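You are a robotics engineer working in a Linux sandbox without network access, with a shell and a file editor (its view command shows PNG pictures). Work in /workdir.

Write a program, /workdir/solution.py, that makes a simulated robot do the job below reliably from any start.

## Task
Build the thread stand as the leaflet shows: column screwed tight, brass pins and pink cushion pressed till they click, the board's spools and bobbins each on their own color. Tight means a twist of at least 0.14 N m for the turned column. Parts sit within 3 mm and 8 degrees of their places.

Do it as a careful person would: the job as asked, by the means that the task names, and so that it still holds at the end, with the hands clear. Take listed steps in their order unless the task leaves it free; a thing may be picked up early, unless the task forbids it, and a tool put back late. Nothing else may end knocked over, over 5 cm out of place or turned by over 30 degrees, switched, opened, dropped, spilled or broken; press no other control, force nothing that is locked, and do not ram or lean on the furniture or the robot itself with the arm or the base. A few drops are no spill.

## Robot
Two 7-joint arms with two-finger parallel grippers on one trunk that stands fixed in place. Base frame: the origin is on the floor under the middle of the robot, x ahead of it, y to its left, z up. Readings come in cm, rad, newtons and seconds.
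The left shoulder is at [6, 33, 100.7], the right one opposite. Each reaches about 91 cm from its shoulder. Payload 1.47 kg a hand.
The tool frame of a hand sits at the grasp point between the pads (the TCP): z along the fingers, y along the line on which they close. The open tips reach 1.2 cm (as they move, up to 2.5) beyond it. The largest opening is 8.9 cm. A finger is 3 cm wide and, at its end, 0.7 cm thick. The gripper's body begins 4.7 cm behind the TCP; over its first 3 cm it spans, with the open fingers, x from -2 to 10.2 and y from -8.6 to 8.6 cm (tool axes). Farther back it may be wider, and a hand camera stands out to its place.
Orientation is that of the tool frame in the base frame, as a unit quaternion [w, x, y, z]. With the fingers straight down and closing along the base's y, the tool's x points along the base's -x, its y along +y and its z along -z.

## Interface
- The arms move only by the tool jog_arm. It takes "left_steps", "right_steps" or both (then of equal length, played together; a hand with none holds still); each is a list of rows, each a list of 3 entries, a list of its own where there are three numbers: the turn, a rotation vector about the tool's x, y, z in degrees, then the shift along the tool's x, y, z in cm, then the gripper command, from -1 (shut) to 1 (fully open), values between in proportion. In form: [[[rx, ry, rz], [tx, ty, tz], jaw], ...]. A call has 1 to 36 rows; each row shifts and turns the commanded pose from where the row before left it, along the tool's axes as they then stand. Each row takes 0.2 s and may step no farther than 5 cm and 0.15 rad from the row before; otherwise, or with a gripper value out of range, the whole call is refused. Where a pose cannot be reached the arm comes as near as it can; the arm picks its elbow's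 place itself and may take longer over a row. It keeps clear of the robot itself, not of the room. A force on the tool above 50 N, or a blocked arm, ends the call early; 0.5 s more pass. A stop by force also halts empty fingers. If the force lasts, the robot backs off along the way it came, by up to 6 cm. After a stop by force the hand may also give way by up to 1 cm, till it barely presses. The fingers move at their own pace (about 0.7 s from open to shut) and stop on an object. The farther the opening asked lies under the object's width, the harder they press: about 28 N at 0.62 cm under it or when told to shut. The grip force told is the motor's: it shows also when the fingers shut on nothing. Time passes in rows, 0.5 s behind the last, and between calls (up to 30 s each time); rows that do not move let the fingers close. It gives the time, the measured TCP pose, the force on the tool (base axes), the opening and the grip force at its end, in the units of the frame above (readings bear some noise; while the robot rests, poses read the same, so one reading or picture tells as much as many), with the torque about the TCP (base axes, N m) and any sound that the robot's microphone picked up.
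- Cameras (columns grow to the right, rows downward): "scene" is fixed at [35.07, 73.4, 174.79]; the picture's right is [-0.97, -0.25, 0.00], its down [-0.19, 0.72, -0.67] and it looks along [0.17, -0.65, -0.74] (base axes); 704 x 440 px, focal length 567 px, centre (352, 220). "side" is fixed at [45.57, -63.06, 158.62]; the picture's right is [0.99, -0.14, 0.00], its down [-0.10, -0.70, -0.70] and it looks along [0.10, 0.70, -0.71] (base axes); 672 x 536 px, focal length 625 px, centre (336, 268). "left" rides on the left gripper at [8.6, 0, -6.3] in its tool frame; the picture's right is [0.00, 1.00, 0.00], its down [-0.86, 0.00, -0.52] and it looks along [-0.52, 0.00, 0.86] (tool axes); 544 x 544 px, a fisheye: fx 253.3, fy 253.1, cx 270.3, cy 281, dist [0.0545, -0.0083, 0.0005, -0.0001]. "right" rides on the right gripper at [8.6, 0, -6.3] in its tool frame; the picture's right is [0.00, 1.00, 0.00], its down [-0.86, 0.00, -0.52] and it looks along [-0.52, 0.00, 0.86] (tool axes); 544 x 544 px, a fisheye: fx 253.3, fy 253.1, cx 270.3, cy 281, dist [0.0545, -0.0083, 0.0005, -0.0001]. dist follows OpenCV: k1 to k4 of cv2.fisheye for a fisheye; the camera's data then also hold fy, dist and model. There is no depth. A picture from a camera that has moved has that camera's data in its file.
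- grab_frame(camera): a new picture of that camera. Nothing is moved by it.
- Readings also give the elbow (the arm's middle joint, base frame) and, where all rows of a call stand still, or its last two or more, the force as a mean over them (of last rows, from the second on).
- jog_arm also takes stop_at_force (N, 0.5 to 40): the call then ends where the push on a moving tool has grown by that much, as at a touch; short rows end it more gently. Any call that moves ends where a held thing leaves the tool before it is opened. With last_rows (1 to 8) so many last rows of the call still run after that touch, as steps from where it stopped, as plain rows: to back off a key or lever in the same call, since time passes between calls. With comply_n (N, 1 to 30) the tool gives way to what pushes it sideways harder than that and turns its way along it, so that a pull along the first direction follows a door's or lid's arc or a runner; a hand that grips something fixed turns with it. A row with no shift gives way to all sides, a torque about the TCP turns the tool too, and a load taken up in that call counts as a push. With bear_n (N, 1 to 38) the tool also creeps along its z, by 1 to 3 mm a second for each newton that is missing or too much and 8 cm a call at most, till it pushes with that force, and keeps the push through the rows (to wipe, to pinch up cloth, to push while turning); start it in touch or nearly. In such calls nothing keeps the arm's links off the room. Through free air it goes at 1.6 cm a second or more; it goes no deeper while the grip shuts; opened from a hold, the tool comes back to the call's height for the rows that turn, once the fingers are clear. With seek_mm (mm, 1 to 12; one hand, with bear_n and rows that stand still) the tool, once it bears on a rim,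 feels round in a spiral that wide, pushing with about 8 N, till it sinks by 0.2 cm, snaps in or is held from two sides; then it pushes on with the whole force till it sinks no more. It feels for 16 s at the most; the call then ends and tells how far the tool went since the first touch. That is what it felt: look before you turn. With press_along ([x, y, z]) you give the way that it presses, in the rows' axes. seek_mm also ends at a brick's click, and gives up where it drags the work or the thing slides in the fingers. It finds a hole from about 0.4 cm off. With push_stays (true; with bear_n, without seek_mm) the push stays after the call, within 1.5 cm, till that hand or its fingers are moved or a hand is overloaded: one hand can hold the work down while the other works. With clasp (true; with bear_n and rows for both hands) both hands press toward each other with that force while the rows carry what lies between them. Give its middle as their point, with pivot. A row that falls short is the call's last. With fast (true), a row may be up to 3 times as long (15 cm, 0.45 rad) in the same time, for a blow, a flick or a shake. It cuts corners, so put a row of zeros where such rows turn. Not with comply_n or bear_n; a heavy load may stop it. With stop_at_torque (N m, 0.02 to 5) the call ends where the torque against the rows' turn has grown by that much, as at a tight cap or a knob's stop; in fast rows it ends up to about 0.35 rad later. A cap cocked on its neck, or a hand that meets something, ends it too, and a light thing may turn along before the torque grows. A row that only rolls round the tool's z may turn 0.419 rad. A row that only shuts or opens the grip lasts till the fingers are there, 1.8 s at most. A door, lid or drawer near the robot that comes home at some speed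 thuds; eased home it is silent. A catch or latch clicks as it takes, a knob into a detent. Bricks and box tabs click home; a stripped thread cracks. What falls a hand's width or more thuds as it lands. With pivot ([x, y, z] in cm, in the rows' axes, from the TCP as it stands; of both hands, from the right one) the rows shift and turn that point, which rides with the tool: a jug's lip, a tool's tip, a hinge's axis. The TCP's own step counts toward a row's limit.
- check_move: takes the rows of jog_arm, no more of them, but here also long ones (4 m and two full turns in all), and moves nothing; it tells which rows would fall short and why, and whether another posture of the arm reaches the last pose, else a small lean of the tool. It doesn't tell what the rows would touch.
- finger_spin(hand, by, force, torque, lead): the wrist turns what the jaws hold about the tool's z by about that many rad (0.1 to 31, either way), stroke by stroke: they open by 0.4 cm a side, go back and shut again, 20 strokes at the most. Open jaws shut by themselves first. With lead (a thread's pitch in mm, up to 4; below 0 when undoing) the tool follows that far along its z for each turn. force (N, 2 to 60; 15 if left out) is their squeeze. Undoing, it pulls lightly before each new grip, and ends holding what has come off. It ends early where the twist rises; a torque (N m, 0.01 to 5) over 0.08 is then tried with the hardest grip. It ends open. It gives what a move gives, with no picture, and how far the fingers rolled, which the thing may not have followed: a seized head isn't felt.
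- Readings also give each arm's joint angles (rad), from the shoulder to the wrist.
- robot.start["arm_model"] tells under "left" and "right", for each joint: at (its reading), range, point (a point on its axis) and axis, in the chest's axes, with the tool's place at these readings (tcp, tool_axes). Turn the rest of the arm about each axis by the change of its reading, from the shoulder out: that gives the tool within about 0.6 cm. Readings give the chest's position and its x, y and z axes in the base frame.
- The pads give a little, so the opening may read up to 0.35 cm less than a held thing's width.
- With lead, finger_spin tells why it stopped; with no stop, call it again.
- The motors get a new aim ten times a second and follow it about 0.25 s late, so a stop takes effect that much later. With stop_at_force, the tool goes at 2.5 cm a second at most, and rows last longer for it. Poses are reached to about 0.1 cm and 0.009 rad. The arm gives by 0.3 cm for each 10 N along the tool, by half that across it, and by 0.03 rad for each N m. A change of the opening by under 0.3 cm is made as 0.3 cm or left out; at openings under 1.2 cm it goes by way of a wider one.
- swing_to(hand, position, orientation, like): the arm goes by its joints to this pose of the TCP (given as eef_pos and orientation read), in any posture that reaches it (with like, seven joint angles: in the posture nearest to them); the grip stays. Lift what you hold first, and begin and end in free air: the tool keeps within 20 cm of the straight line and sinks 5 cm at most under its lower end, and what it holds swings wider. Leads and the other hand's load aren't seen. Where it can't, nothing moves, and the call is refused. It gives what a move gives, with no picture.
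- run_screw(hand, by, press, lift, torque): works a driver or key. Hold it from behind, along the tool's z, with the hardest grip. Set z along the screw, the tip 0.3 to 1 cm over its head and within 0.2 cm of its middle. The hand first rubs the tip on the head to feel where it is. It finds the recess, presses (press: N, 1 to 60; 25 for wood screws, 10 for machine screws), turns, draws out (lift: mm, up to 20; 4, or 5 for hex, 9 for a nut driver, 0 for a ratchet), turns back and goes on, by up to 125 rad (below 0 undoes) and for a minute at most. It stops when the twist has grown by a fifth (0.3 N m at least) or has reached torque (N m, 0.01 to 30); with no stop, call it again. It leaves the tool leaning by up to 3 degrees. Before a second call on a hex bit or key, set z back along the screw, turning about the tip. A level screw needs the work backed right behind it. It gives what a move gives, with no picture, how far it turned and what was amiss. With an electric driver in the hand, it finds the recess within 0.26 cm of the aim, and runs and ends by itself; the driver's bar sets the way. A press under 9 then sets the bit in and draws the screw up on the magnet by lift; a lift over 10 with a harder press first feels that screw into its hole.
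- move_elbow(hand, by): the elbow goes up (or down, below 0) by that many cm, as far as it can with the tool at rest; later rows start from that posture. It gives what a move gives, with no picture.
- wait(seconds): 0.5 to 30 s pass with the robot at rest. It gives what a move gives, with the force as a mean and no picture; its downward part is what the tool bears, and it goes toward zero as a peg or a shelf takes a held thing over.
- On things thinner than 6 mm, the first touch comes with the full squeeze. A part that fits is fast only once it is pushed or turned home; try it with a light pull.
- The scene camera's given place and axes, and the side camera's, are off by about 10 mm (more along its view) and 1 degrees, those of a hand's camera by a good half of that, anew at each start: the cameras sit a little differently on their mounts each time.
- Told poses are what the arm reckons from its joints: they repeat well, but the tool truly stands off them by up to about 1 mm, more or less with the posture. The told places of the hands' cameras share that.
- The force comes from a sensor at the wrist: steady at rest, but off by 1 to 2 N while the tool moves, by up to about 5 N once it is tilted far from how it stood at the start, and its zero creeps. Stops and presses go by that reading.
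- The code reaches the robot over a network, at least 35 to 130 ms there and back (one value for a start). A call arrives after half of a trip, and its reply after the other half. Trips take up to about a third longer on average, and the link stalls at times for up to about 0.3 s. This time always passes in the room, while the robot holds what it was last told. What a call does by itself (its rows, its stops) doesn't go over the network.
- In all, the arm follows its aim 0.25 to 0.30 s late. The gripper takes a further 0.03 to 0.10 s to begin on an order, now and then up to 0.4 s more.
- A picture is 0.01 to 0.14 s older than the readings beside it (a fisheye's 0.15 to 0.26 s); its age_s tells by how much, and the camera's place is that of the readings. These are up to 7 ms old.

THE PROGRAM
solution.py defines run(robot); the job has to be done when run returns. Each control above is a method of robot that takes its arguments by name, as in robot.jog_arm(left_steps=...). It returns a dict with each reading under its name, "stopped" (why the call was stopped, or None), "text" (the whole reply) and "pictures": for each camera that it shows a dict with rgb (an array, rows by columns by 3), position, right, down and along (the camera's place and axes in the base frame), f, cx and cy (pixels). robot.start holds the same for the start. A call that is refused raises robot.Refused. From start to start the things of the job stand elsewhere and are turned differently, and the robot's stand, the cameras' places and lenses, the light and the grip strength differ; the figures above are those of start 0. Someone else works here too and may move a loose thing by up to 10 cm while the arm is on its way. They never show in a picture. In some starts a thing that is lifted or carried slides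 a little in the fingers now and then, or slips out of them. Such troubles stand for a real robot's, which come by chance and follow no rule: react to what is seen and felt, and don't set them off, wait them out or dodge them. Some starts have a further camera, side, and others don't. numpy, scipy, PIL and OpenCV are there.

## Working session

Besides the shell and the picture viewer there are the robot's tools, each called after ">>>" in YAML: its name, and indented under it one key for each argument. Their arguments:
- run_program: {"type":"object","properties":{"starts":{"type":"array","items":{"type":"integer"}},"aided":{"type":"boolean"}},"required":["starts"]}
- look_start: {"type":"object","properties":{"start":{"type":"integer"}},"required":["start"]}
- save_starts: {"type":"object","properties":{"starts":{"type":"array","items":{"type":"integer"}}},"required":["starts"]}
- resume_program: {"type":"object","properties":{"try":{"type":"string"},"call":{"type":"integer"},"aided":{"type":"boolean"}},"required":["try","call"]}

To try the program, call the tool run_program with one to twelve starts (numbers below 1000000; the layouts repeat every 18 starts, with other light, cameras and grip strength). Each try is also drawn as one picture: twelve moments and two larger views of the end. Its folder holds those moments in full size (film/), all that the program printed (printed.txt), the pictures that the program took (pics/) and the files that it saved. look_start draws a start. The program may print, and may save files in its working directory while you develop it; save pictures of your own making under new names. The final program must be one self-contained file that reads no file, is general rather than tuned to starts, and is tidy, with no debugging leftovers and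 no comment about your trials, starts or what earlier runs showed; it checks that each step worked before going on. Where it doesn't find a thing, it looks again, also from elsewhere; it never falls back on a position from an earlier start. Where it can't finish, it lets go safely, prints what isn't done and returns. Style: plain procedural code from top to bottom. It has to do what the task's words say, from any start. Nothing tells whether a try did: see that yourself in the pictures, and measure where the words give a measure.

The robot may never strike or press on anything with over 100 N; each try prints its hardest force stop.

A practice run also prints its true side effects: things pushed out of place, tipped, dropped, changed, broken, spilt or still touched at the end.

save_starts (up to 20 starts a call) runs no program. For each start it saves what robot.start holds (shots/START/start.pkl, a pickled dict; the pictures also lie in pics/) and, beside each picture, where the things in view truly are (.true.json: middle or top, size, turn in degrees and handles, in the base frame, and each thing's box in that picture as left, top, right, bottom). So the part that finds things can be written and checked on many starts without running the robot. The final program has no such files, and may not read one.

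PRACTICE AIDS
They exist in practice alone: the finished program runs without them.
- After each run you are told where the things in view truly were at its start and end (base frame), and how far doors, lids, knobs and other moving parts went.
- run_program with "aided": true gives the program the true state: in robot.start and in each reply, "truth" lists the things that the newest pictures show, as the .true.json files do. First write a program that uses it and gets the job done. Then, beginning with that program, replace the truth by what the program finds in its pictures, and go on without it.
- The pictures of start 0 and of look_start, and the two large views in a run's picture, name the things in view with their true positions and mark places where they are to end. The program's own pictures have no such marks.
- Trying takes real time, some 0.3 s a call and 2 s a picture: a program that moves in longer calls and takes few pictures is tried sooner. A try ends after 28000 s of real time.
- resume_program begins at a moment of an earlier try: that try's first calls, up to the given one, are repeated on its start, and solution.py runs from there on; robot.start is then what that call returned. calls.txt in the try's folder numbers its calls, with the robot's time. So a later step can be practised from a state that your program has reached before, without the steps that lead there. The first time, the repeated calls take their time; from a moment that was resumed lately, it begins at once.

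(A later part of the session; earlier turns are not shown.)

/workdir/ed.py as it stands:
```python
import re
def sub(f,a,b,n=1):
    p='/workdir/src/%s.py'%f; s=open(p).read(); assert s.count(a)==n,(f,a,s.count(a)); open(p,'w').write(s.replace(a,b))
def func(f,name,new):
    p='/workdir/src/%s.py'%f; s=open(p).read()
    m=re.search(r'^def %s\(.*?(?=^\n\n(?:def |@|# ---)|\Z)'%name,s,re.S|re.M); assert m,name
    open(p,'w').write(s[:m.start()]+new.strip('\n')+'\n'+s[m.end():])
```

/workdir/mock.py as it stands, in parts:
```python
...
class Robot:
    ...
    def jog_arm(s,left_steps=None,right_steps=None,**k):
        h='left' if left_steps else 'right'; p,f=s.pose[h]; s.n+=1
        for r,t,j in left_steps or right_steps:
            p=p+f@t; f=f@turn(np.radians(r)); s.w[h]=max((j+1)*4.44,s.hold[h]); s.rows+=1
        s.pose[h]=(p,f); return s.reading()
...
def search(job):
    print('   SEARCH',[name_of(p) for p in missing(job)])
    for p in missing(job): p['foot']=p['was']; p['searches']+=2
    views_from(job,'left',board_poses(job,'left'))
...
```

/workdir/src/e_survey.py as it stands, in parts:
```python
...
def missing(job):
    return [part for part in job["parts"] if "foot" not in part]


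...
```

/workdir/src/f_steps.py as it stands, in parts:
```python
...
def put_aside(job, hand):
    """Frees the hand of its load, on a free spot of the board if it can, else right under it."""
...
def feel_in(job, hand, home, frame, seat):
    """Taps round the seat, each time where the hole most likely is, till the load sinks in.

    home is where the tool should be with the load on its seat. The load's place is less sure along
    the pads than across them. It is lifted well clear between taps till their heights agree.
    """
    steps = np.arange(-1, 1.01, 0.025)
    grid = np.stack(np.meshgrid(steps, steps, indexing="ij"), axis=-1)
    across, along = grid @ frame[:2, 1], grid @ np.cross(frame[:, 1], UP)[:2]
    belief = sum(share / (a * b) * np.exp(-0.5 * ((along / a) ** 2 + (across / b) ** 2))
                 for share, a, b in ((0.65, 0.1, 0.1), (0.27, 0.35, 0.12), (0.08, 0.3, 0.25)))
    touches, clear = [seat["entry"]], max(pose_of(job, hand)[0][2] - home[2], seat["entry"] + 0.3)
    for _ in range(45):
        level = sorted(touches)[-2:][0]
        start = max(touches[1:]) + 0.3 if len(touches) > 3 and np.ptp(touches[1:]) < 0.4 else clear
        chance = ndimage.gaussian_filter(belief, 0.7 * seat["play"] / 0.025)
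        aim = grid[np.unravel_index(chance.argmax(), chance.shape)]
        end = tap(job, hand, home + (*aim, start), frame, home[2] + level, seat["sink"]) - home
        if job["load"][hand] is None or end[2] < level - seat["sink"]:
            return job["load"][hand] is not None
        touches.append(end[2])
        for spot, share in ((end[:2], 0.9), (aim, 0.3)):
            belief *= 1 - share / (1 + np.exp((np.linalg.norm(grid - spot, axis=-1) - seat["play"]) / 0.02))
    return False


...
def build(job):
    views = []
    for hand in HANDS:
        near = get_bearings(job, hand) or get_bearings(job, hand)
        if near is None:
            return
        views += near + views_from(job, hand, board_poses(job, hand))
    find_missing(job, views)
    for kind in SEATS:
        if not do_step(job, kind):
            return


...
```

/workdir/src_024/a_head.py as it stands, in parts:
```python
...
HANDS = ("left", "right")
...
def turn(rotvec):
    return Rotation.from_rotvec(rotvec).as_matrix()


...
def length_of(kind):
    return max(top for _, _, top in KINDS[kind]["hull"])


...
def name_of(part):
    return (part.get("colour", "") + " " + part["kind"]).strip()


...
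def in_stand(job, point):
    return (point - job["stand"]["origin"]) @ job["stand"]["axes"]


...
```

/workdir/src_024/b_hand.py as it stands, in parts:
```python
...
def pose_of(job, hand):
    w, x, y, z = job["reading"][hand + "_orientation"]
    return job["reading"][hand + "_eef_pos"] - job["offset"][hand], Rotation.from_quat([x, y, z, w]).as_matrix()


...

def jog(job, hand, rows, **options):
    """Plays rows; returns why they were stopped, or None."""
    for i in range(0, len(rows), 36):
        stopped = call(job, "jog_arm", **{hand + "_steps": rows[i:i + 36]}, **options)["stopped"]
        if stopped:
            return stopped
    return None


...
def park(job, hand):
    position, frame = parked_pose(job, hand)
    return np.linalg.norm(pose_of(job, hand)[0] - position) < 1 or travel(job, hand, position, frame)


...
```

```bash
cd /workdir && cat > e1.py <<'E'
from ed import *
sub('f_steps','''        start = max(touches[1:]) + 0.3 if len(touches) > 3 and np.ptp(touches[1:]) < 0.4 else clear
''','''        agree = len(touches) > 3 and np.ptp(touches[1:]) < 0.4
        start = max(max(touches) + 0.3, 0 if agree else clear)
''')
sub('f_steps','''touches, clear = [seat["entry"]], max(pose_of(job, hand)[0][2] - home[2], seat["entry"] + 0.3)''','''touches, clear = [seat["entry"]], pose_of(job, hand)[0][2] - home[2]''')
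sub('b_hand','''def jog(job, hand, rows, **options):
    """Plays rows; returns why they were stopped, or None."""
''','''def cut_up(rotation, offset, jaw):
    """A row in as many pieces as the robot's limits demand."""
    count = 1 + int(max(np.linalg.norm(rotation) / 8.5, np.linalg.norm(offset) / 4.9))
    piece = np.divide(rotation, count)
    return [[piece.tolist(), (offset @ turn(np.radians(piece) * i) / count).tolist(), jaw] for i in range(count)]


def jog(job, hand, rows, **options):
    """Plays rows; returns why they were stopped, or None."""
    rows = [piece for row in rows for piece in cut_up(*row)]
''')
sub('f_steps','''    for hand in HANDS:
        put_aside(job, hand)
        park(job, hand)
''','''    for hand in HANDS:
        with contextlib.suppress(robot.Refused):
            put_aside(job, hand)
            park(job, hand)
''')
E
python e1.py; python - <<'E'
s=open('mock.py').read()
s=s.replace("s.rows+=1","s.rows+=1; assert np.linalg.norm(r)<8.59 and np.linalg.norm(t)<5")
s=s.replace("""print('   SEARCH',[name_of(p) for p in missing(job)])""","""print('   SEARCH',[(name_of(p),in_stand(job,p['was']+p['axis']*length_of(p['kind'])/2),p['axis']) for p in missing(job)])""")
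open('mock.py','w').write(s)
E
export OMP_NUM_THREADS=1; L="0 1 2 3 4 5 6 7 8 9 10 12 13 14 15 16 17"; (timeout 570 python mock.py 2 $L > o1.txt 2>&1 &  timeout 570 python mock.py 3 $L > o2.txt 2>&1; wait); cat o1.txt o2.txt | grep -v -E "screwed|relay|True, True, True, True, True, True.*failed 0" | grep -B1 -v "^start" | cut -c1-170; awk 'length>125' src/[a-f]_*.py | wc -l;  awk 'length>130' src/[a-f]_*.py | wc -l
```

```text
start 15
   SEARCH [('blue bobbin', array([-8.1,  4.4, -1.4]), array([ 0., -0.,  1.]))]
   SEARCH [('blue bobbin', array([-8.1,  4.4, -1.4]), array([ 0., -0.,  1.]))]
   SEARCH [('blue bobbin', array([-8.1,  4.4, -1.4]), array([ 0., -0.,  1.]))]
   [True, True, True, False, True, True] calls 189 rows 1322 routes 53 failed 0 23 s, routes 9 s
11
5
```

```bash
cd /workdir && ls && wc -l src/*.py && awk 'length>125 {print FILENAME": "FNR": "length}' src/{a_head,b_hand,c_look,c_parts,d_plan,e_survey,f_steps}.py && cat build.py
```

```text
allfind.sh
build.py
cal0.py
cam0.py
dev.sh
devlib.py
e1.py
ed.py
fix0.pkl
lg.py
lsall.py
mock.py
mont.py
o1.txt
o2.txt
pics
resume.txt
runs
shotlib.py
shots
solution.py
src
src_019
src_023
src_024
start0
t.py
t1.py
t11.py
t2.py
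tcol.py
tdbg.py
tedge.py
tempty.py
tfind.py
thold.py
tlay.py
tlook.py
tlying.py
tpd.py
tpin.py
tplan.py
tprof.py
tprof2.py
troute.py
tseat.py
tsharp.py
tslid.py
tzoom.py
undefined.py
v
   218 src/a_head.py
   389 src/b_hand.py
   188 src/c_look.py
   320 src/c_parts.py
   191 src/d_plan.py
   235 src/e_survey.py
   495 src/f_steps.py
    93 src/x_debug.py
    65 src/x_mech.py
    29 src/x_probe.py
    13 src/x_resume.py
    32 src/x_survey.py
    20 src/x_truth.py
  2288 total
src/a_head.py: 43: 126
src/b_hand.py: 229: 127
src/b_hand.py: 285: 132
src/b_hand.py: 356: 126
src/c_look.py: 184: 130
src/c_parts.py: 89: 134
src/d_plan.py: 71: 132
src/d_plan.py: 110: 127
src/e_survey.py: 8: 131
src/f_steps.py: 16: 126
src/f_steps.py: 306: 134
import sys
# usage: build.py file1 file2 ... (names in src/, concatenated into solution.py)
open('solution.py','w').write(''.join(open('src/'+f+'.py').read() for f in sys.argv[1:]).rstrip()+'\n')
```

```bash
cd /workdir && cat src/a_head.py src/b_hand.py
```

```text
"""Builds the thread stand in the leaflet's order: column, pins, spools, bobbins, collar, cushion.

Lengths are in cm. A part is a body of revolution, placed by the middle of its foot and by its
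axis from foot to top. The dict "job" carries the robot, its last reading and all that was seen.
"""
import contextlib
import functools
import itertools

import cv2
import numpy as np
from scipy import ndimage
from scipy.optimize import least_squares
from scipy.spatial.transform import Rotation

HANDS = ("left", "right")
COLOURS = ("yellow", "red", "green", "blue")
UP = np.array([0.0, 0.0, 1.0])
FINGERS_DOWN = np.diag([1.0, -1.0, -1.0])

# hull: cylinders (radius, from, to) that enclose the part; bands: the stretches that the pads may
# hold, as (from, to, width, least length of contact); two_way: both ends look much alike.
KINDS = {
    "column": dict(hull=[(1.48, 0, 1.9), (1.29, 0, 8.55), (0.38, 8.5, 10.2)], two_way=False,
                   bands=[(3.95, 8.5, 2.55, 2.0), (0.0, 1.6, 2.92, 1.3), (8.55, 10.2, 0.74, 1.2)]),
    "pin": dict(hull=[(0.25, 0, 7.6)], two_way=True, bands=[(3.2, 7.6, 0.5, 1.8)]),
    "spool": dict(hull=[(1.6, 0, 4.0)], two_way=True, bands=[(0.0, 4.0, 3.15, 1.4)]),
    "bobbin": dict(hull=[(1.0, 0, 1.2)], two_way=True, bands=[(0.0, 1.2, 2.0, 0.7)]),
    "collar": dict(hull=[(2.8, 0, 1.6)], two_way=False, bands=[(0.3, 1.6, 5.55, 0.7)]),
    "cushion": dict(hull=[(1.8, 0, 4.1), (2.35, 0.6, 3.8)], two_way=False, bands=[(1.2, 3.2, 4.65, 1.2)]),
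}

# What a part looks like, from the middle of its foot to the middle of its top: radius, height and
# the paint of the stretch that begins there ("own" is the colour of a spool or bobbin).
PROFILES = {
    "column": [(0, 0, "dark"), (0.3, 0, "wood"), (1.42, 0, "wood"), (1.47, 1.58, "wood"), (0.99, 2.2, "wood"),
               (0.91, 3.0, "wood"), (1.27, 3.92, "wood"), (1.26, 6.82, "wood"), (1.0, 7.44, "wood"),
               (1.25, 8.02, "wood"), (1.23, 8.5, "wood"), (0.4, 8.55, "wood"), (0.35, 10.2, "wood"), (0, 10.2, "")],
    "pin": [(0, 0, "brass"), (0.25, 0, "brass"), (0.25, 7.6, "brass"), (0, 7.6, "")],
    "spool": [(0, 0, "dark"), (0.28, 0, ""), (0.63, 0, "own"), (1.19, 0, ""), (1.47, 0, ""), (1.6, 0.15, ""),
              (1.56, 0.45, ""), (1.48, 0.48, "own"), (1.48, 3.52, ""), (1.56, 3.55, ""), (1.6, 3.85, ""), (1.47, 4, ""),
              (1.19, 4, "own"), (0.63, 4, ""), (0.28, 4, "dark"), (0, 4, "")],
    "bobbin": [(0, 0, "dark"), (0.24, 0, "own"), (1.01, 0.06, "own"), (1.01, 1.14, "own"), (0.24, 1.2, "dark"), (0, 1.2, "")],
    "collar": [(0, 0, "dark"), (0.4, 0, "wood"), (2.44, 0, "wood"), (2.74, 0.28, "wood"), (2.79, 1.25, "wood"),
               (2.56, 1.5, "wood"), (2.5, 0.56, "wood"), (0.4, 0.52, "dark"), (0, 0.52, "")],
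    "cushion": [(0, 0, "dark"), (0.4, 0, "wood"), (1.76, 0, "wood"), (1.8, 0.5, "pink"), (2.13, 0.8, "pink"),
                (2.32, 1.7, "pink"), (2.33, 2.85, "pink"), (2.07, 3.56, "pink"), (1.3, 3.92, "pink"),
                (0.5, 4.08, "white"), (0, 4.1, "")],
}

# The workplace in the frame of the base's top face: boxes as (from, to) along x, y and z.
BOARD = ((-10.0, 12.0), (-33.0, 33.0), (-4.0, -2.0))
TABLE = ((-14.0, 60.0), (-90.0, 90.0), (-9.0, -2.9))
PLATE = ((-6.6, 6.6), (-6.6, 6.6), (-4.0, 0.0))
RACK = ((-7.0, -4.6), (-29.0, -10.4), (-4.0, -0.4))
FIXTURES = (
    BOARD, TABLE, PLATE, RACK,
    ((-7.8, 7.8), (-3.1, 3.1), (-4.0, -1.0)),      # jig
    ((-3.1, 3.1), (-7.8, 7.8), (-4.0, -1.0)),
    ((10.2, 12.0), (-20.3, 20.3), (-4.0, -0.7)),   # the leaflet's ledge
    ((27.0, 60.0), (-90.0, 90.0), (-4.0, 40.0)),   # the machines at the back
)
LEAFLET = dict(foot=np.array([11.0, 0.0, -2.0]), lean=np.radians(27), half_width=20.9, length=33.0)
WOOL_CONE = dict(foot=np.array([23.0, -27.0, -2.9]), radius=4.8, height=15.5)
HOLES = dict(yellow=(-4.1, -4.1), red=(-4.1, 4.1), green=(4.1, -4.1), blue=(4.1, 4.1))
DOT_RADIUS = 2.14

# Where each kind ends, in the leaflet's order. height: of its foot over the base; entry: how much
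# higher it meets its hole or peg; sink: how far below that it is surely in; play: how far off the
# middle it still goes in; proud: how much too high it stands till it is screwed or pressed home;
# gaps: how far above its place it may be let go.
SEATS = {
    "column": dict(height=0.0, entry=1.3, sink=0.55, play=0.1, proud=0.3, gaps=(0.3,)),
    "pin": dict(height=-1.2, entry=1.2, sink=0.25, play=0.08, proud=0.4, gaps=(0,)),
    "spool": dict(height=0.0, entry=6.4, sink=1.0, play=0.25, proud=0, gaps=(0, 0.8, 1.6)),
    "bobbin": dict(height=4.0, entry=2.4, sink=0.8, play=0.18, proud=0, gaps=(0, 0.6, 1.1)),
    "collar": dict(height=8.5, entry=1.7, sink=0.7, play=0.1, proud=0, gaps=(0, 0.5)),
    "cushion": dict(height=9.0, entry=1.25, sink=0.55, play=0.1, proud=0.1, gaps=(0,)),
}
PUSH_FITS = ("pin", "cushion")
TIGHT = 0.2   # N m; a margin over the 0.14 asked for
CAMERA = np.array([8.6, 0.0, -6.3])
PLAIN_POSTURE = [-0.46, -0.47, 0.0, 2.04, 0.0, 1.57, 0.0]
RELEASE_PLAY = 0.8
SAG = 1.3     # room under a carried part, beyond the usual, in case it slides in the fingers
GOOD_PLAN, FAIR_PLAN, POOR_GRIP = 3.8, 2.6, 1.5
SURE, FOUND, STILL_THERE, GONE = 2.2, 1.4, 1.1, 0.7   # marks on the scale of a pose's "quality"

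# Paints as ranges (hue from, hue to, least saturation), once a picture is balanced on the board's grey.
BOARD_GREY = (0.485, 0.5, 0.515)
PAINTS = dict(yellow=[(37, 64, 0.5), (42, 64, 0.25)], red=[(-10, 7, 0.27)], green=[(100, 155, 0.2)],
              blue=[(213, 243, 0.24)], pink=[(-40, -10, 0.25)], wood=[(6, 26, 0.3), (4, 22, 0.15)],
              brass=[(25, 48, 0.48), (31, 48, 0.25)])


# ---------------------------------------------------------------- geometry

def unit(v):
    v = np.asarray(v, float)
    return v / np.maximum(np.linalg.norm(v, axis=-1, keepdims=True), 1e-9)


def turn(rotvec):
    return Rotation.from_rotvec(rotvec).as_matrix()


def angle_between(a, b):
    return np.degrees(np.arccos(np.clip(np.sum(unit(a) * unit(b), axis=-1), -1, 1)))


def ring(count):
    angles = np.arange(count) * 2 * np.pi / count
    return np.c_[np.cos(angles), np.sin(angles), 0 * angles]


def frame_along(axis, beside=(0.0, 1.0, 0.0)):
    """Frames whose z is the axis and whose y lies as near to `beside` as it can."""
    z = unit(axis)
    x = np.cross(beside, z)
    x = unit(np.where(np.linalg.norm(x, axis=-1, keepdims=True) < 0.05, np.cross(UP, z), x))
    return np.stack([x, np.cross(z, x), z], axis=-1)


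def length_of(kind):
    return max(top for _, _, top in KINDS[kind]["hull"])


def radius_of(kind):
    return max(radius for radius, _, _ in KINDS[kind]["hull"])


def middle_of(part):
    return part["foot"] + part["axis"] * length_of(part["kind"]) / 2


def name_of(part):
    return (part.get("colour", "") + " " + part["kind"]).strip()


def lies_flat(part):
    return abs(part["axis"][2]) < 0.3


def placed(part, foot, axis):
    return dict(part, foot=np.asarray(foot, float), axis=unit(axis))


def reversed_part(part):
    return placed(part, part["foot"] + part["axis"] * length_of(part["kind"]), -part["axis"])


def on_stand(job, point):
    """A point of the workplace's frame, in the robot's frame."""
    return job["stand"]["origin"] + np.asarray(point, float) @ job["stand"]["axes"].T


def on_base(job, point):
    """The same for the base itself, which has some play in its jig."""
    return job["base"][:3] + np.asarray(point, float) @ turn(job["base"][3] * UP).T


def in_stand(job, point):
    return (point - job["stand"]["origin"]) @ job["stand"]["axes"]


def corner_distance(*excesses):
    """Signed distance from a shape, given how far a point lies beyond each pair of its faces."""
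    outside = np.sqrt(sum(np.maximum(e, 0) ** 2 for e in excesses))
    return outside + np.minimum(np.maximum.reduce(excesses), 0)


def box_distance(points, box):
    return corner_distance(*[np.abs(points[..., i] - (a + b) / 2) - (b - a) / 2
                             for i, (a, b) in enumerate(box)])


def hull_distance(points, foot, axis, hull):
    offset = points - foot.astype(points.dtype)
    along = offset @ axis.astype(points.dtype)
    across = np.sqrt(np.maximum(np.einsum("...i,...i", offset, offset) - along ** 2, 0))
    return np.minimum.reduce([corner_distance(across - r, np.abs(along - (a + b) / 2) - (b - a) / 2)
                              for r, a, b in hull])


def part_distance(points, part):
    return hull_distance(points, part["foot"], part["axis"], KINDS[part["kind"]]["hull"])


def fixture_distance(job, points):
    if "stand" not in job:
        return points[..., 2] - job["shoulder"]["left"][2]
    local = in_stand(job, points).astype(np.float32)
    found = [box_distance(local, box) for box in FIXTURES]
    found.append(hull_distance(local, WOOL_CONE["foot"], UP, [(WOOL_CONE["radius"], 0, WOOL_CONE["height"])]))
    x, y, z = np.moveaxis(local - LEAFLET["foot"].astype(np.float32), -1, 0)
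    sin, cos = float(np.sin(LEAFLET["lean"])), float(np.cos(LEAFLET["lean"]))
    found.append(corner_distance(z * sin - x * cos, np.abs(y) - LEAFLET["half_width"],
                                 x * sin + z * cos - LEAFLET["length"]))
    return np.minimum.reduce(found)


def scene_distance(job, points, parts):
    """Distance of points from the fixtures and from these parts."""
    points = np.asarray(points, np.float32)
    flat = points.reshape(-1, 3)
    distance = fixture_distance(job, flat)
    for part in parts:
        reach = np.hypot(length_of(part["kind"]) / 2, radius_of(part["kind"])) + 7
        offset = flat - middle_of(part).astype(np.float32)
        near = np.einsum("ij,ij->i", offset, offset) < reach ** 2
        distance[near] = np.minimum(distance[near], part_distance(flat[near], part))
    return distance.reshape(points.shape[:-1])


def other_parts(job, part=None):
    """The parts whose place is known, without this one."""
    return [p for p in job["parts"] if "foot" in p and (part is None or p["id"] != part["id"])]


# ---------------------------------------------------------------- the hand and what it may touch

def tip_reach(width):
    """How far the finger tips stand beyond the TCP at this opening."""
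    return np.sqrt(5.5 ** 2 - (width / 2 - 0.9) ** 2) - 3.0


def finger_balls(width):
    """Balls (x, y, z, radius) in the tool frame that fill both fingers."""
    pad, tip = width / 2, tip_reach(width)
    balls = [(x, pad + y, tip, 0) for x in (-1.5, 0, 1.5) for y in (0, 0.7)]
    balls += [(x, pad + 0.35, tip - z, 0.35) for x in (-1.15, -0.55, 0, 0.55, 1.15) for z in (0.5, 1.2)]
    balls += [(x, pad + 0.48, tip - z, 0.48) for x in (-1.05, 0, 1.05) for z in (2.0, 2.7, 3.4)]
    balls += [(x, pad + 0.7, tip - 4.3, 0.7) for x in (-0.9, 0, 0.9)]
    return np.array([(x, side * y, z, r) for x, y, z, r in balls for side in (-1, 1)])


def body_balls(width):
    """Balls that fill the links, the gripper's body, its camera and the wrist."""
    pad, tip = width / 2, tip_reach(width)
    bend = np.arcsin((pad - 0.9) / 5.5) + 0.42
    knuckle = np.array([3.5 + 5 * np.sin(bend), -9.1 + 5 * np.cos(bend)])
    joint, root = np.array([pad + 2.6, tip - 6.1]), np.array([pad + 1.1, tip - 4.6])
    links = [(0, *knuckle, 0.9), (0, *(knuckle + joint) / 2, 0.9), (0, *(knuckle + (3.5, -9.1)) / 2, 0.9)]
    links += [(x, *at, 0.9) for x in (-0.7, 0.7) for at in (joint, root, (joint + root) / 2, (root + (2, -7.6)) / 2)]
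    balls = [(x, side * y, z, r) for x, y, z, r in links for side in (-1, 1)]
    balls += [(x, y, -5.6, 1.0) for x in (-1.5, -0.5, 0.5, 1.5) for y in np.linspace(-4.2, 4.2, 8)]
    balls += [(0, y, z, r) for y, z, r in [(-2.6, -8, 3.0), (0, -8, 3.0), (2.6, -8, 3.0), (-1.7, -11, 3.5), (1.7, -11, 3.5)]]
    balls += [(0, 0, -14, 4.4), (0, 0, -17, 5.4), (0, 0, -21, 5), (0, 0, -25, 5)]
    balls += [(-4.4, y, z, 1.5) for y in (-0.8, 0.8) for z in (-8.6, -10.9)]
    balls += [(9.2, 0, -7.9, 2.2), (7.2, 0, -9.9, 0.8), (5.9, 0, -10.9, 0.8), (4.6, 0, -11.9, 0.8)]
    return np.array(balls)


def hand_balls(width):
    return np.concatenate([finger_balls(width), body_balls(width)])


def part_balls(part):
    """Points on the rims of a part, as balls without size."""
    outward = ring(10) @ frame_along(part["axis"]).T
    points = [part["foot"] + height * part["axis"] + radius * outward
              for radius, low, high in KINDS[part["kind"]]["hull"]
              for height in np.linspace(low, high, 2 + int((high - low) / 1.5))]
    return np.pad(np.concatenate(points), ((0, 0), (0, 1)))


def ball_clearance(job, positions, frames, balls, parts):
    """For each tool pose, the least room between these balls and the scene."""
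    least = []
    for i in range(0, len(positions), 500):
        points = positions[i:i + 500, None] + balls[:, :3] @ frames[i:i + 500].transpose(0, 2, 1)
        least.append((scene_distance(job, points, parts) - balls[:, 3]).min(axis=1))
    return np.concatenate(least) if least else np.zeros(0)


def hand_clearance(job, positions, frames, width, load=None):
    """For each tool pose, the least room round the hand and its load."""
    parts = other_parts(job, load)
    room = ball_clearance(job, positions, frames, hand_balls(width), parts)
    for sag in (0, SAG / 2) if load else ():
        room = np.minimum(room, ball_clearance(job, positions - sag * UP, frames, part_balls(load), parts))
    return room


def wrist_clearance(job, positions, frames):
    """The room under the last joint, which may hang 7.6 cm below the axis of a leaning tool."""
    along = frames[:, :, 2]
    joint = positions - 24.7 * along - 7.6 * (UP - along * along[:, 2:])
    return scene_distance(job, joint, other_parts(job)) - 6.0


def reach_margin(job, hand, positions, frames):
    """How much farther the arm could stretch at these tool poses."""
    along = frames[..., 2]
    wrist = positions - 24.7 * along - job["shoulder"][hand]
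    axial = np.sum(wrist * along, axis=-1)
    radial = np.sqrt(np.maximum(np.sum(wrist ** 2, axis=-1) - axial ** 2, 0))
    return 64.6 - np.hypot(axial, radial - 7.6)


def bearing(job, hand, positions):
    offset = positions - job["shoulder"][hand]
    return np.arctan2(offset[..., 1], offset[..., 0])


def coordinates(job, hand, positions, frames):
    """Tool poses as (x, y, z, lean about x, lean about y, roll); roll counts from the arm's bearing."""
    along = frames[..., 2]
    lean = unit(np.cross(-UP, along)) * np.arccos(np.clip(-along[..., 2:], -1, 1))
    side = np.einsum("...ji,...j->...i", turn(lean), frames[..., 0])
    roll = np.arctan2(side[..., 1], side[..., 0]) - bearing(job, hand, positions)
    return np.concatenate([positions, lean[..., :2], ((roll + np.pi) % (2 * np.pi) - np.pi)[..., None]], axis=-1)


def poses_at(job, hand, coords):
    positions = coords[..., :3]
    yaw = coords[..., 5] + bearing(job, hand, positions)
    lean = np.concatenate([coords[..., 3:5], 0 * coords[..., :1]], axis=-1)
    return positions, turn(lean) @ turn(yaw[..., None] * UP) @ FINGERS_DOWN


def comfort(job, hand, positions, frames, rise):
    """How well the arm can take these poses and rise from them; -inf where it cannot."""
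    coords = coordinates(job, hand, positions, frames)
    reach = np.minimum(reach_margin(job, hand, positions, frames),
                       reach_margin(job, hand, positions + rise * UP, frames))
    lean, roll = np.degrees(np.hypot(coords[:, 3], coords[:, 4])), np.degrees(np.abs(coords[:, 5]))
    score = 0.3 * np.minimum(reach, 2.5) - (lean / 60) ** 2 - 0.4 * (roll / 140) ** 2
    return np.where((reach > 0.6) & (roll < 145), score, -np.inf)


# ---------------------------------------------------------------- moving

def call(job, control, **arguments):
    reply = getattr(job["robot"], control)(**arguments)
    job["reading"] = reply
    job["heard"] += str(reply.get("heard", ""))
    for hand, load in job["load"].items():
        if load and job["jaw"][hand] == -1 and width_of(job, hand) < 0.4 * load["width"]:
            job["load"][hand] = None
    return reply


def side_of(hand):
    return 1 if hand == "left" else -1


def pose_of(job, hand):
    w, x, y, z = job["reading"][hand + "_orientation"]
    return job["reading"][hand + "_eef_pos"] - job["offset"][hand], Rotation.from_quat([x, y, z, w]).as_matrix()


def present(job, hand):
    """The hand's coordinates; the wrist's joints tell on which side a roll near a half turn lies."""
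    coords, joints = coordinates(job, hand, *pose_of(job, hand)), job["reading"][hand + "_joint angles"]
    coords[5] += 2 * np.pi * np.round(((joints[4] + joints[6]) * side_of(hand) - coords[5]) / (2 * np.pi))
    return coords


def width_of(job, hand):
    return job["reading"][hand + "_width"]


def force_on(job, hand):
    return np.array(job["reading"].get(hand + "_mean force", job["reading"][hand + "_force"]))


def rows_through(job, hand, positions, frames):
    """The rows that lead from the present pose through these poses."""
    position, frame = pose_of(job, hand)
    rows = []
    for next_position, next_frame in zip(positions, frames):
        rotation = Rotation.from_matrix(frame.T @ next_frame).as_rotvec(degrees=True)
        rows.append([rotation.tolist(), ((next_position - position) @ frame).tolist(), job["jaw"][hand]])
        position, frame = next_position, next_frame
    return rows


def still_rows(job, hand, count):
    return [[[0, 0, 0], [0, 0, 0], job["jaw"][hand]] for _ in range(count)]


def cut_up(rotation, offset, jaw):
    """A row in as many pieces as the robot's limits demand."""
    count = 1 + int(max(np.linalg.norm(rotation) / 8.5, np.linalg.norm(offset) / 4.9))
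    piece = np.divide(rotation, count)
    return [[piece.tolist(), (offset @ turn(np.radians(piece) * i) / count).tolist(), jaw] for i in range(count)]


def jog(job, hand, rows, **options):
    """Plays rows; returns why they were stopped, or None."""
    rows = [piece for row in rows for piece in cut_up(*row)]
    for i in range(0, len(rows), 36):
        stopped = call(job, "jog_arm", **{hand + "_steps": rows[i:i + 36]}, **options)["stopped"]
        if stopped:
            return stopped
    return None


def steady_force(job, hand):
    jog(job, hand, still_rows(job, hand, 3))
    return force_on(job, hand)


def shift(job, hand, offset, step=1.0, rest=0, **options):
    """Moves the tool along a straight line without turning it, then rests for so many rows."""
    count = max(1, int(np.ceil(np.linalg.norm(offset) / step)))
    row = [[0, 0, 0], (np.asarray(offset) @ pose_of(job, hand)[1] / count).tolist(), job["jaw"][hand]]
    return jog(job, hand, [row] * count + still_rows(job, hand, rest), **options)


def set_opening(job, hand, width):
    job["jaw"][hand] = float(np.clip(width / 4.44 - 1, -1, 1))
    jog(job, hand, still_rows(job, hand, 1))


def spread(waypoints, step, step_angle):
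    """Coordinates along the straight stretches between waypoints, without the first."""
    coords = []
    for a, b in zip(waypoints, waypoints[1:]):
        distance = np.linalg.norm(b[:3] - a[:3])
        angle = np.linalg.norm(b[3:] - a[3:]) + distance / 40
        count = int(np.ceil(max(distance / step, angle / step_angle, 1e-6)))
        coords += [a + (b - a) * (i + 1) / count for i in range(count)]
    return np.array(coords)


def move_straight(job, hand, position, frame, step=2.0, **options):
    ends = [present(job, hand), coordinates(job, hand, position, frame)]
    return jog(job, hand, rows_through(job, hand, *poses_at(job, hand, spread(ends, step, 0.13))), **options)


def settle_at(job, hand, position, frame, **options):
    """Goes to a nearby pose and corrects what the joints' steps leave over."""
    stopped = move_straight(job, hand, position, frame, **options)
    for _ in range(2):
        if stopped or np.linalg.norm(pose_of(job, hand)[0] - position) < 0.08:
            break
        stopped = move_straight(job, hand, position, frame, **options)
    return stopped


def way_out(job, hand, position, frame, width, load=None):
    """The end of a short straight way from a pose into free air, or None."""
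    balls = np.concatenate([hand_balls(width)] + ([part_balls(load)] if load else []))
    back, upward = -frame[:, 2], UP if load else unit(UP - frame[:, 1] * frame[2, 1])
    ways = [back, unit(back + upward), upward][::-1 if load else 1] + [unit(back + side * frame[:, 0]) for side in (0.5, -0.5)]
    for room, way in itertools.product((1.3, 0.6), ways):
        positions = position + np.arange(0, 10.1, 0.3)[:, None] * way
        frames = np.tile(frame, (len(positions), 1, 1))
        clear = ball_clearance(job, positions, frames, balls, other_parts(job, load))
        passable = (clear > min(clear[0], 0.2) - 0.08) & (reach_margin(job, hand, positions, frames) > 0.4)
        free = np.flatnonzero(np.logical_and.accumulate(passable) & (clear > room))
        if len(free):
            return positions[max(free[free <= free[0] + (SAG / 0.6 if load else 0)][-1], 1)]
    return None


def withdraw(job, hand):
    """Takes the hand, and its load with it, straight out into free air."""
    position, frame = pose_of(job, hand)
    end = way_out(job, hand, position, frame, width_of(job, hand), job["load"][hand])
    move_straight(job, hand, position + 3 * UP if end is None else end, frame, step=0.8, stop_at_force=25)


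def high_route(job, hand, rng, start, goal, boldness):
    """Random waypoints that rise, cross and come down again."""
    first, last = start.copy(), goal.copy()
    level = min(start[2], goal[2]) + rng.uniform(0, 8 + 14 * boldness)
    for point in (first, last):
        choice = rng.random()
        if choice < 0.25:
            point[:3] -= poses_at(job, hand, point)[1][:, 2] * rng.uniform(2, 8)
        elif choice < 0.4 * boldness + 0.25:
            point[:3] += unit(rng.normal((-0.5, 0, 0.5), (1, 1, 0.4))) * rng.uniform(2, 10)
        else:
            point[2] = max(point[2], level - rng.uniform(0, 8) * rng.integers(2))
    via = first + (last - first) * rng.uniform(0.1, 0.9)
    if rng.random() < 0.7:
        via[2] = max(via[2], level)
        via[:2] += rng.normal((-4, 0), 5) * boldness
        via[3:] = first[3:] + (last[3:] - first[3:]) * rng.random(3)
        heading = bearing(job, hand, via[:3])
        via[3:5] += np.array([np.sin(heading), -np.cos(heading)]) * rng.uniform(0, 0.6) * boldness
    return np.array([start, first, via, (via + last) / 2, last, goal])


def low_route(rng, start, goal, boldness):
    """Random waypoints that stay low till they are next to the goal, and rise only there."""
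    first, near = start.copy(), goal.copy()
    first[2] += rng.uniform(0, 6) * boldness
    near[:3] += turn(rng.normal(0, 0.4) * UP) @ unit((start - goal)[:3] * (1, 1, 0)) * rng.uniform(4, 20)
    above = near.copy()
    above[:2] += (goal - near)[:2] * rng.uniform(0, 0.7)
    near[2] = min(first[2] + rng.uniform(0, 4) * boldness, goal[2])
    near[3:] += (start - goal)[3:] * rng.uniform(0, 1) * rng.integers(2)
    via = first + (near - first) * rng.uniform(0.2, 0.8)
    via[:2] += rng.normal((3, 0), 4) * boldness
    return np.array([start, first, via, near, above, goal])


def routes(job, hand, start, goal, loaded):
    """Waypoint lists from start to goal: the short ones first, and with a load those that are low and far from the table's edge."""
    rng = np.random.default_rng(0)
    boldness = np.minimum(np.linspace(0, 2, 400), 1)
    found = [np.linspace(start, goal, 6)] + [high_route(job, hand, rng, start, goal, value) for value in boldness]
    found = np.array(found + [low_route(rng, start, goal, value) for value in boldness if loaded])
    steps, middles = np.diff(found, axis=1), (found[:, 1:, :3] + found[:, :-1, :3]) / 2
    cost = np.linalg.norm(steps[..., :3], axis=2) + 4 * np.linalg.norm(steps[..., 3:], axis=2)
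    if loaded:
        height, outward = middles[..., 2] - min(start[2], goal[2]), np.maximum(2 - in_stand(job, middles)[..., 0], 0)
        cost += (height + 0.5) * (0.6 * np.linalg.norm(steps[..., :2], axis=2) + 0.06 * outward * cost)
    return found[np.argsort(cost.sum(axis=1))]


def in_reach(job, hand, positions, frames):
    """Asks the robot whether the arm can follow these poses."""
    keep = np.unique(np.linspace(len(positions) - 1, 0, min(30, len(positions))).round().astype(int))
    rows = rows_through(job, hand, positions[keep], frames[keep])
    return "fall short" not in job["robot"].check_move(**{hand + "_steps": rows})["text"]


def find_route(job, hand, position, frame, width):
    """Coordinates of a way to this pose on which the hand and its load touch nothing, or None."""
    load = job["load"][hand]
    start, goal = present(job, hand), coordinates(job, hand, position, frame)
    ends = hand_clearance(job, *poses_at(job, hand, np.array([start, goal])), width, load)
    refusals = 0
    for room, waypoints in itertools.product((1.3, 0.6), routes(job, hand, start, goal, load is not None)):
        coords = spread(waypoints, 1.0, 0.07)
        positions, frames = poses_at(job, hand, coords)
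        if reach_margin(job, hand, positions, frames).min() < 0.3:
            continue
        if load:
            carried = in_stand(job, positions + frames @ middle_of(load))[:, 0]
            if carried.min() < min(carried[0], carried[-1], BOARD[0][0] + 3) - 0.3:
                continue
        needed = np.minimum.reduce([ends[0] - 0.15 + 0.2 * np.linalg.norm(positions - start[:3], axis=1),
                                    ends[1] - 0.15 + 0.2 * np.linalg.norm(positions - goal[:3], axis=1),
                                    np.full(len(coords), room)])
        if any((hand_clearance(job, positions[i::4], frames[i::4], width, load) < needed[i::4]).any() for i in range(4)):
            continue
        if wrist_clearance(job, positions, frames).min() < 0:
            continue
        if in_reach(job, hand, positions, frames):
            return waypoints
        refusals += 1
        if refusals > 5:
            break
    return None


def follow_route(job, hand, position, frame, opening=None):
    """Takes the hand to a pose through free air; an empty hand may change its opening on the way."""
    width = width_of(job, hand)
    if opening is not None and opening < width - 0.3 and width > 8:
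        set_opening(job, hand, opening)
        width = opening
    waypoints = find_route(job, hand, position, frame, width if opening is None else max(width, opening))
    if waypoints is None:
        return False
    if opening is not None:
        job["jaw"][hand] = float(np.clip(opening / 4.44 - 1, -1, 1))
    coords = spread(waypoints, 2.0 if job["load"][hand] else 3.5, 0.135)
    stopped = jog(job, hand, rows_through(job, hand, *poses_at(job, hand, coords)) + still_rows(job, hand, 2))
    return not stopped and np.linalg.norm(pose_of(job, hand)[0] - position) < 1.0


def parked_pose(job, hand):
    return poses_at(job, hand, np.array([36, 48 * side_of(hand), 112, 0, 0, 0.0]))


def is_wound(job, hand):
    """Whether an empty hand's wrist has flipped over or its upper arm has rolled far, which leaves the joints little room."""
    joints = job["reading"][hand + "_joint angles"]
    return job["load"][hand] is None and (abs(joints[2]) > 2 or (abs(joints[4]) > 1.6 and joints[5] < 0))


def unwind(job, hand):
    """Takes the hand aside and there swings the arm into its plain posture."""
    position, frame = parked_pose(job, hand)
    for kept in ((1, 1, 1), (0, 0, 1), (0, 0, 0)):
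        if follow_route(job, hand, *poses_at(job, hand, np.r_[position, present(job, hand)[3:] * kept])):
            x, y, z, w = Rotation.from_matrix(frame).as_quat()
            with contextlib.suppress(job["robot"].Refused):
                call(job, "swing_to", hand=hand, position=position.tolist(), orientation=[w, x, y, z], like=PLAIN_POSTURE)
                return


def travel(job, hand, position, frame, opening=None):
    """Follows a route to a pose; an arm that has wound itself up is unwound and sent again."""
    for _ in range(2):
        if is_wound(job, hand):
            unwind(job, hand)
        arrived = follow_route(job, hand, position, frame, opening)
        if not is_wound(job, hand):
            break
    return arrived


def park(job, hand):
    position, frame = parked_pose(job, hand)
    return np.linalg.norm(pose_of(job, hand)[0] - position) < 1 or travel(job, hand, position, frame)


def give_way_to(job, hand):
    return park(job, HANDS[1 - HANDS.index(hand)])
```

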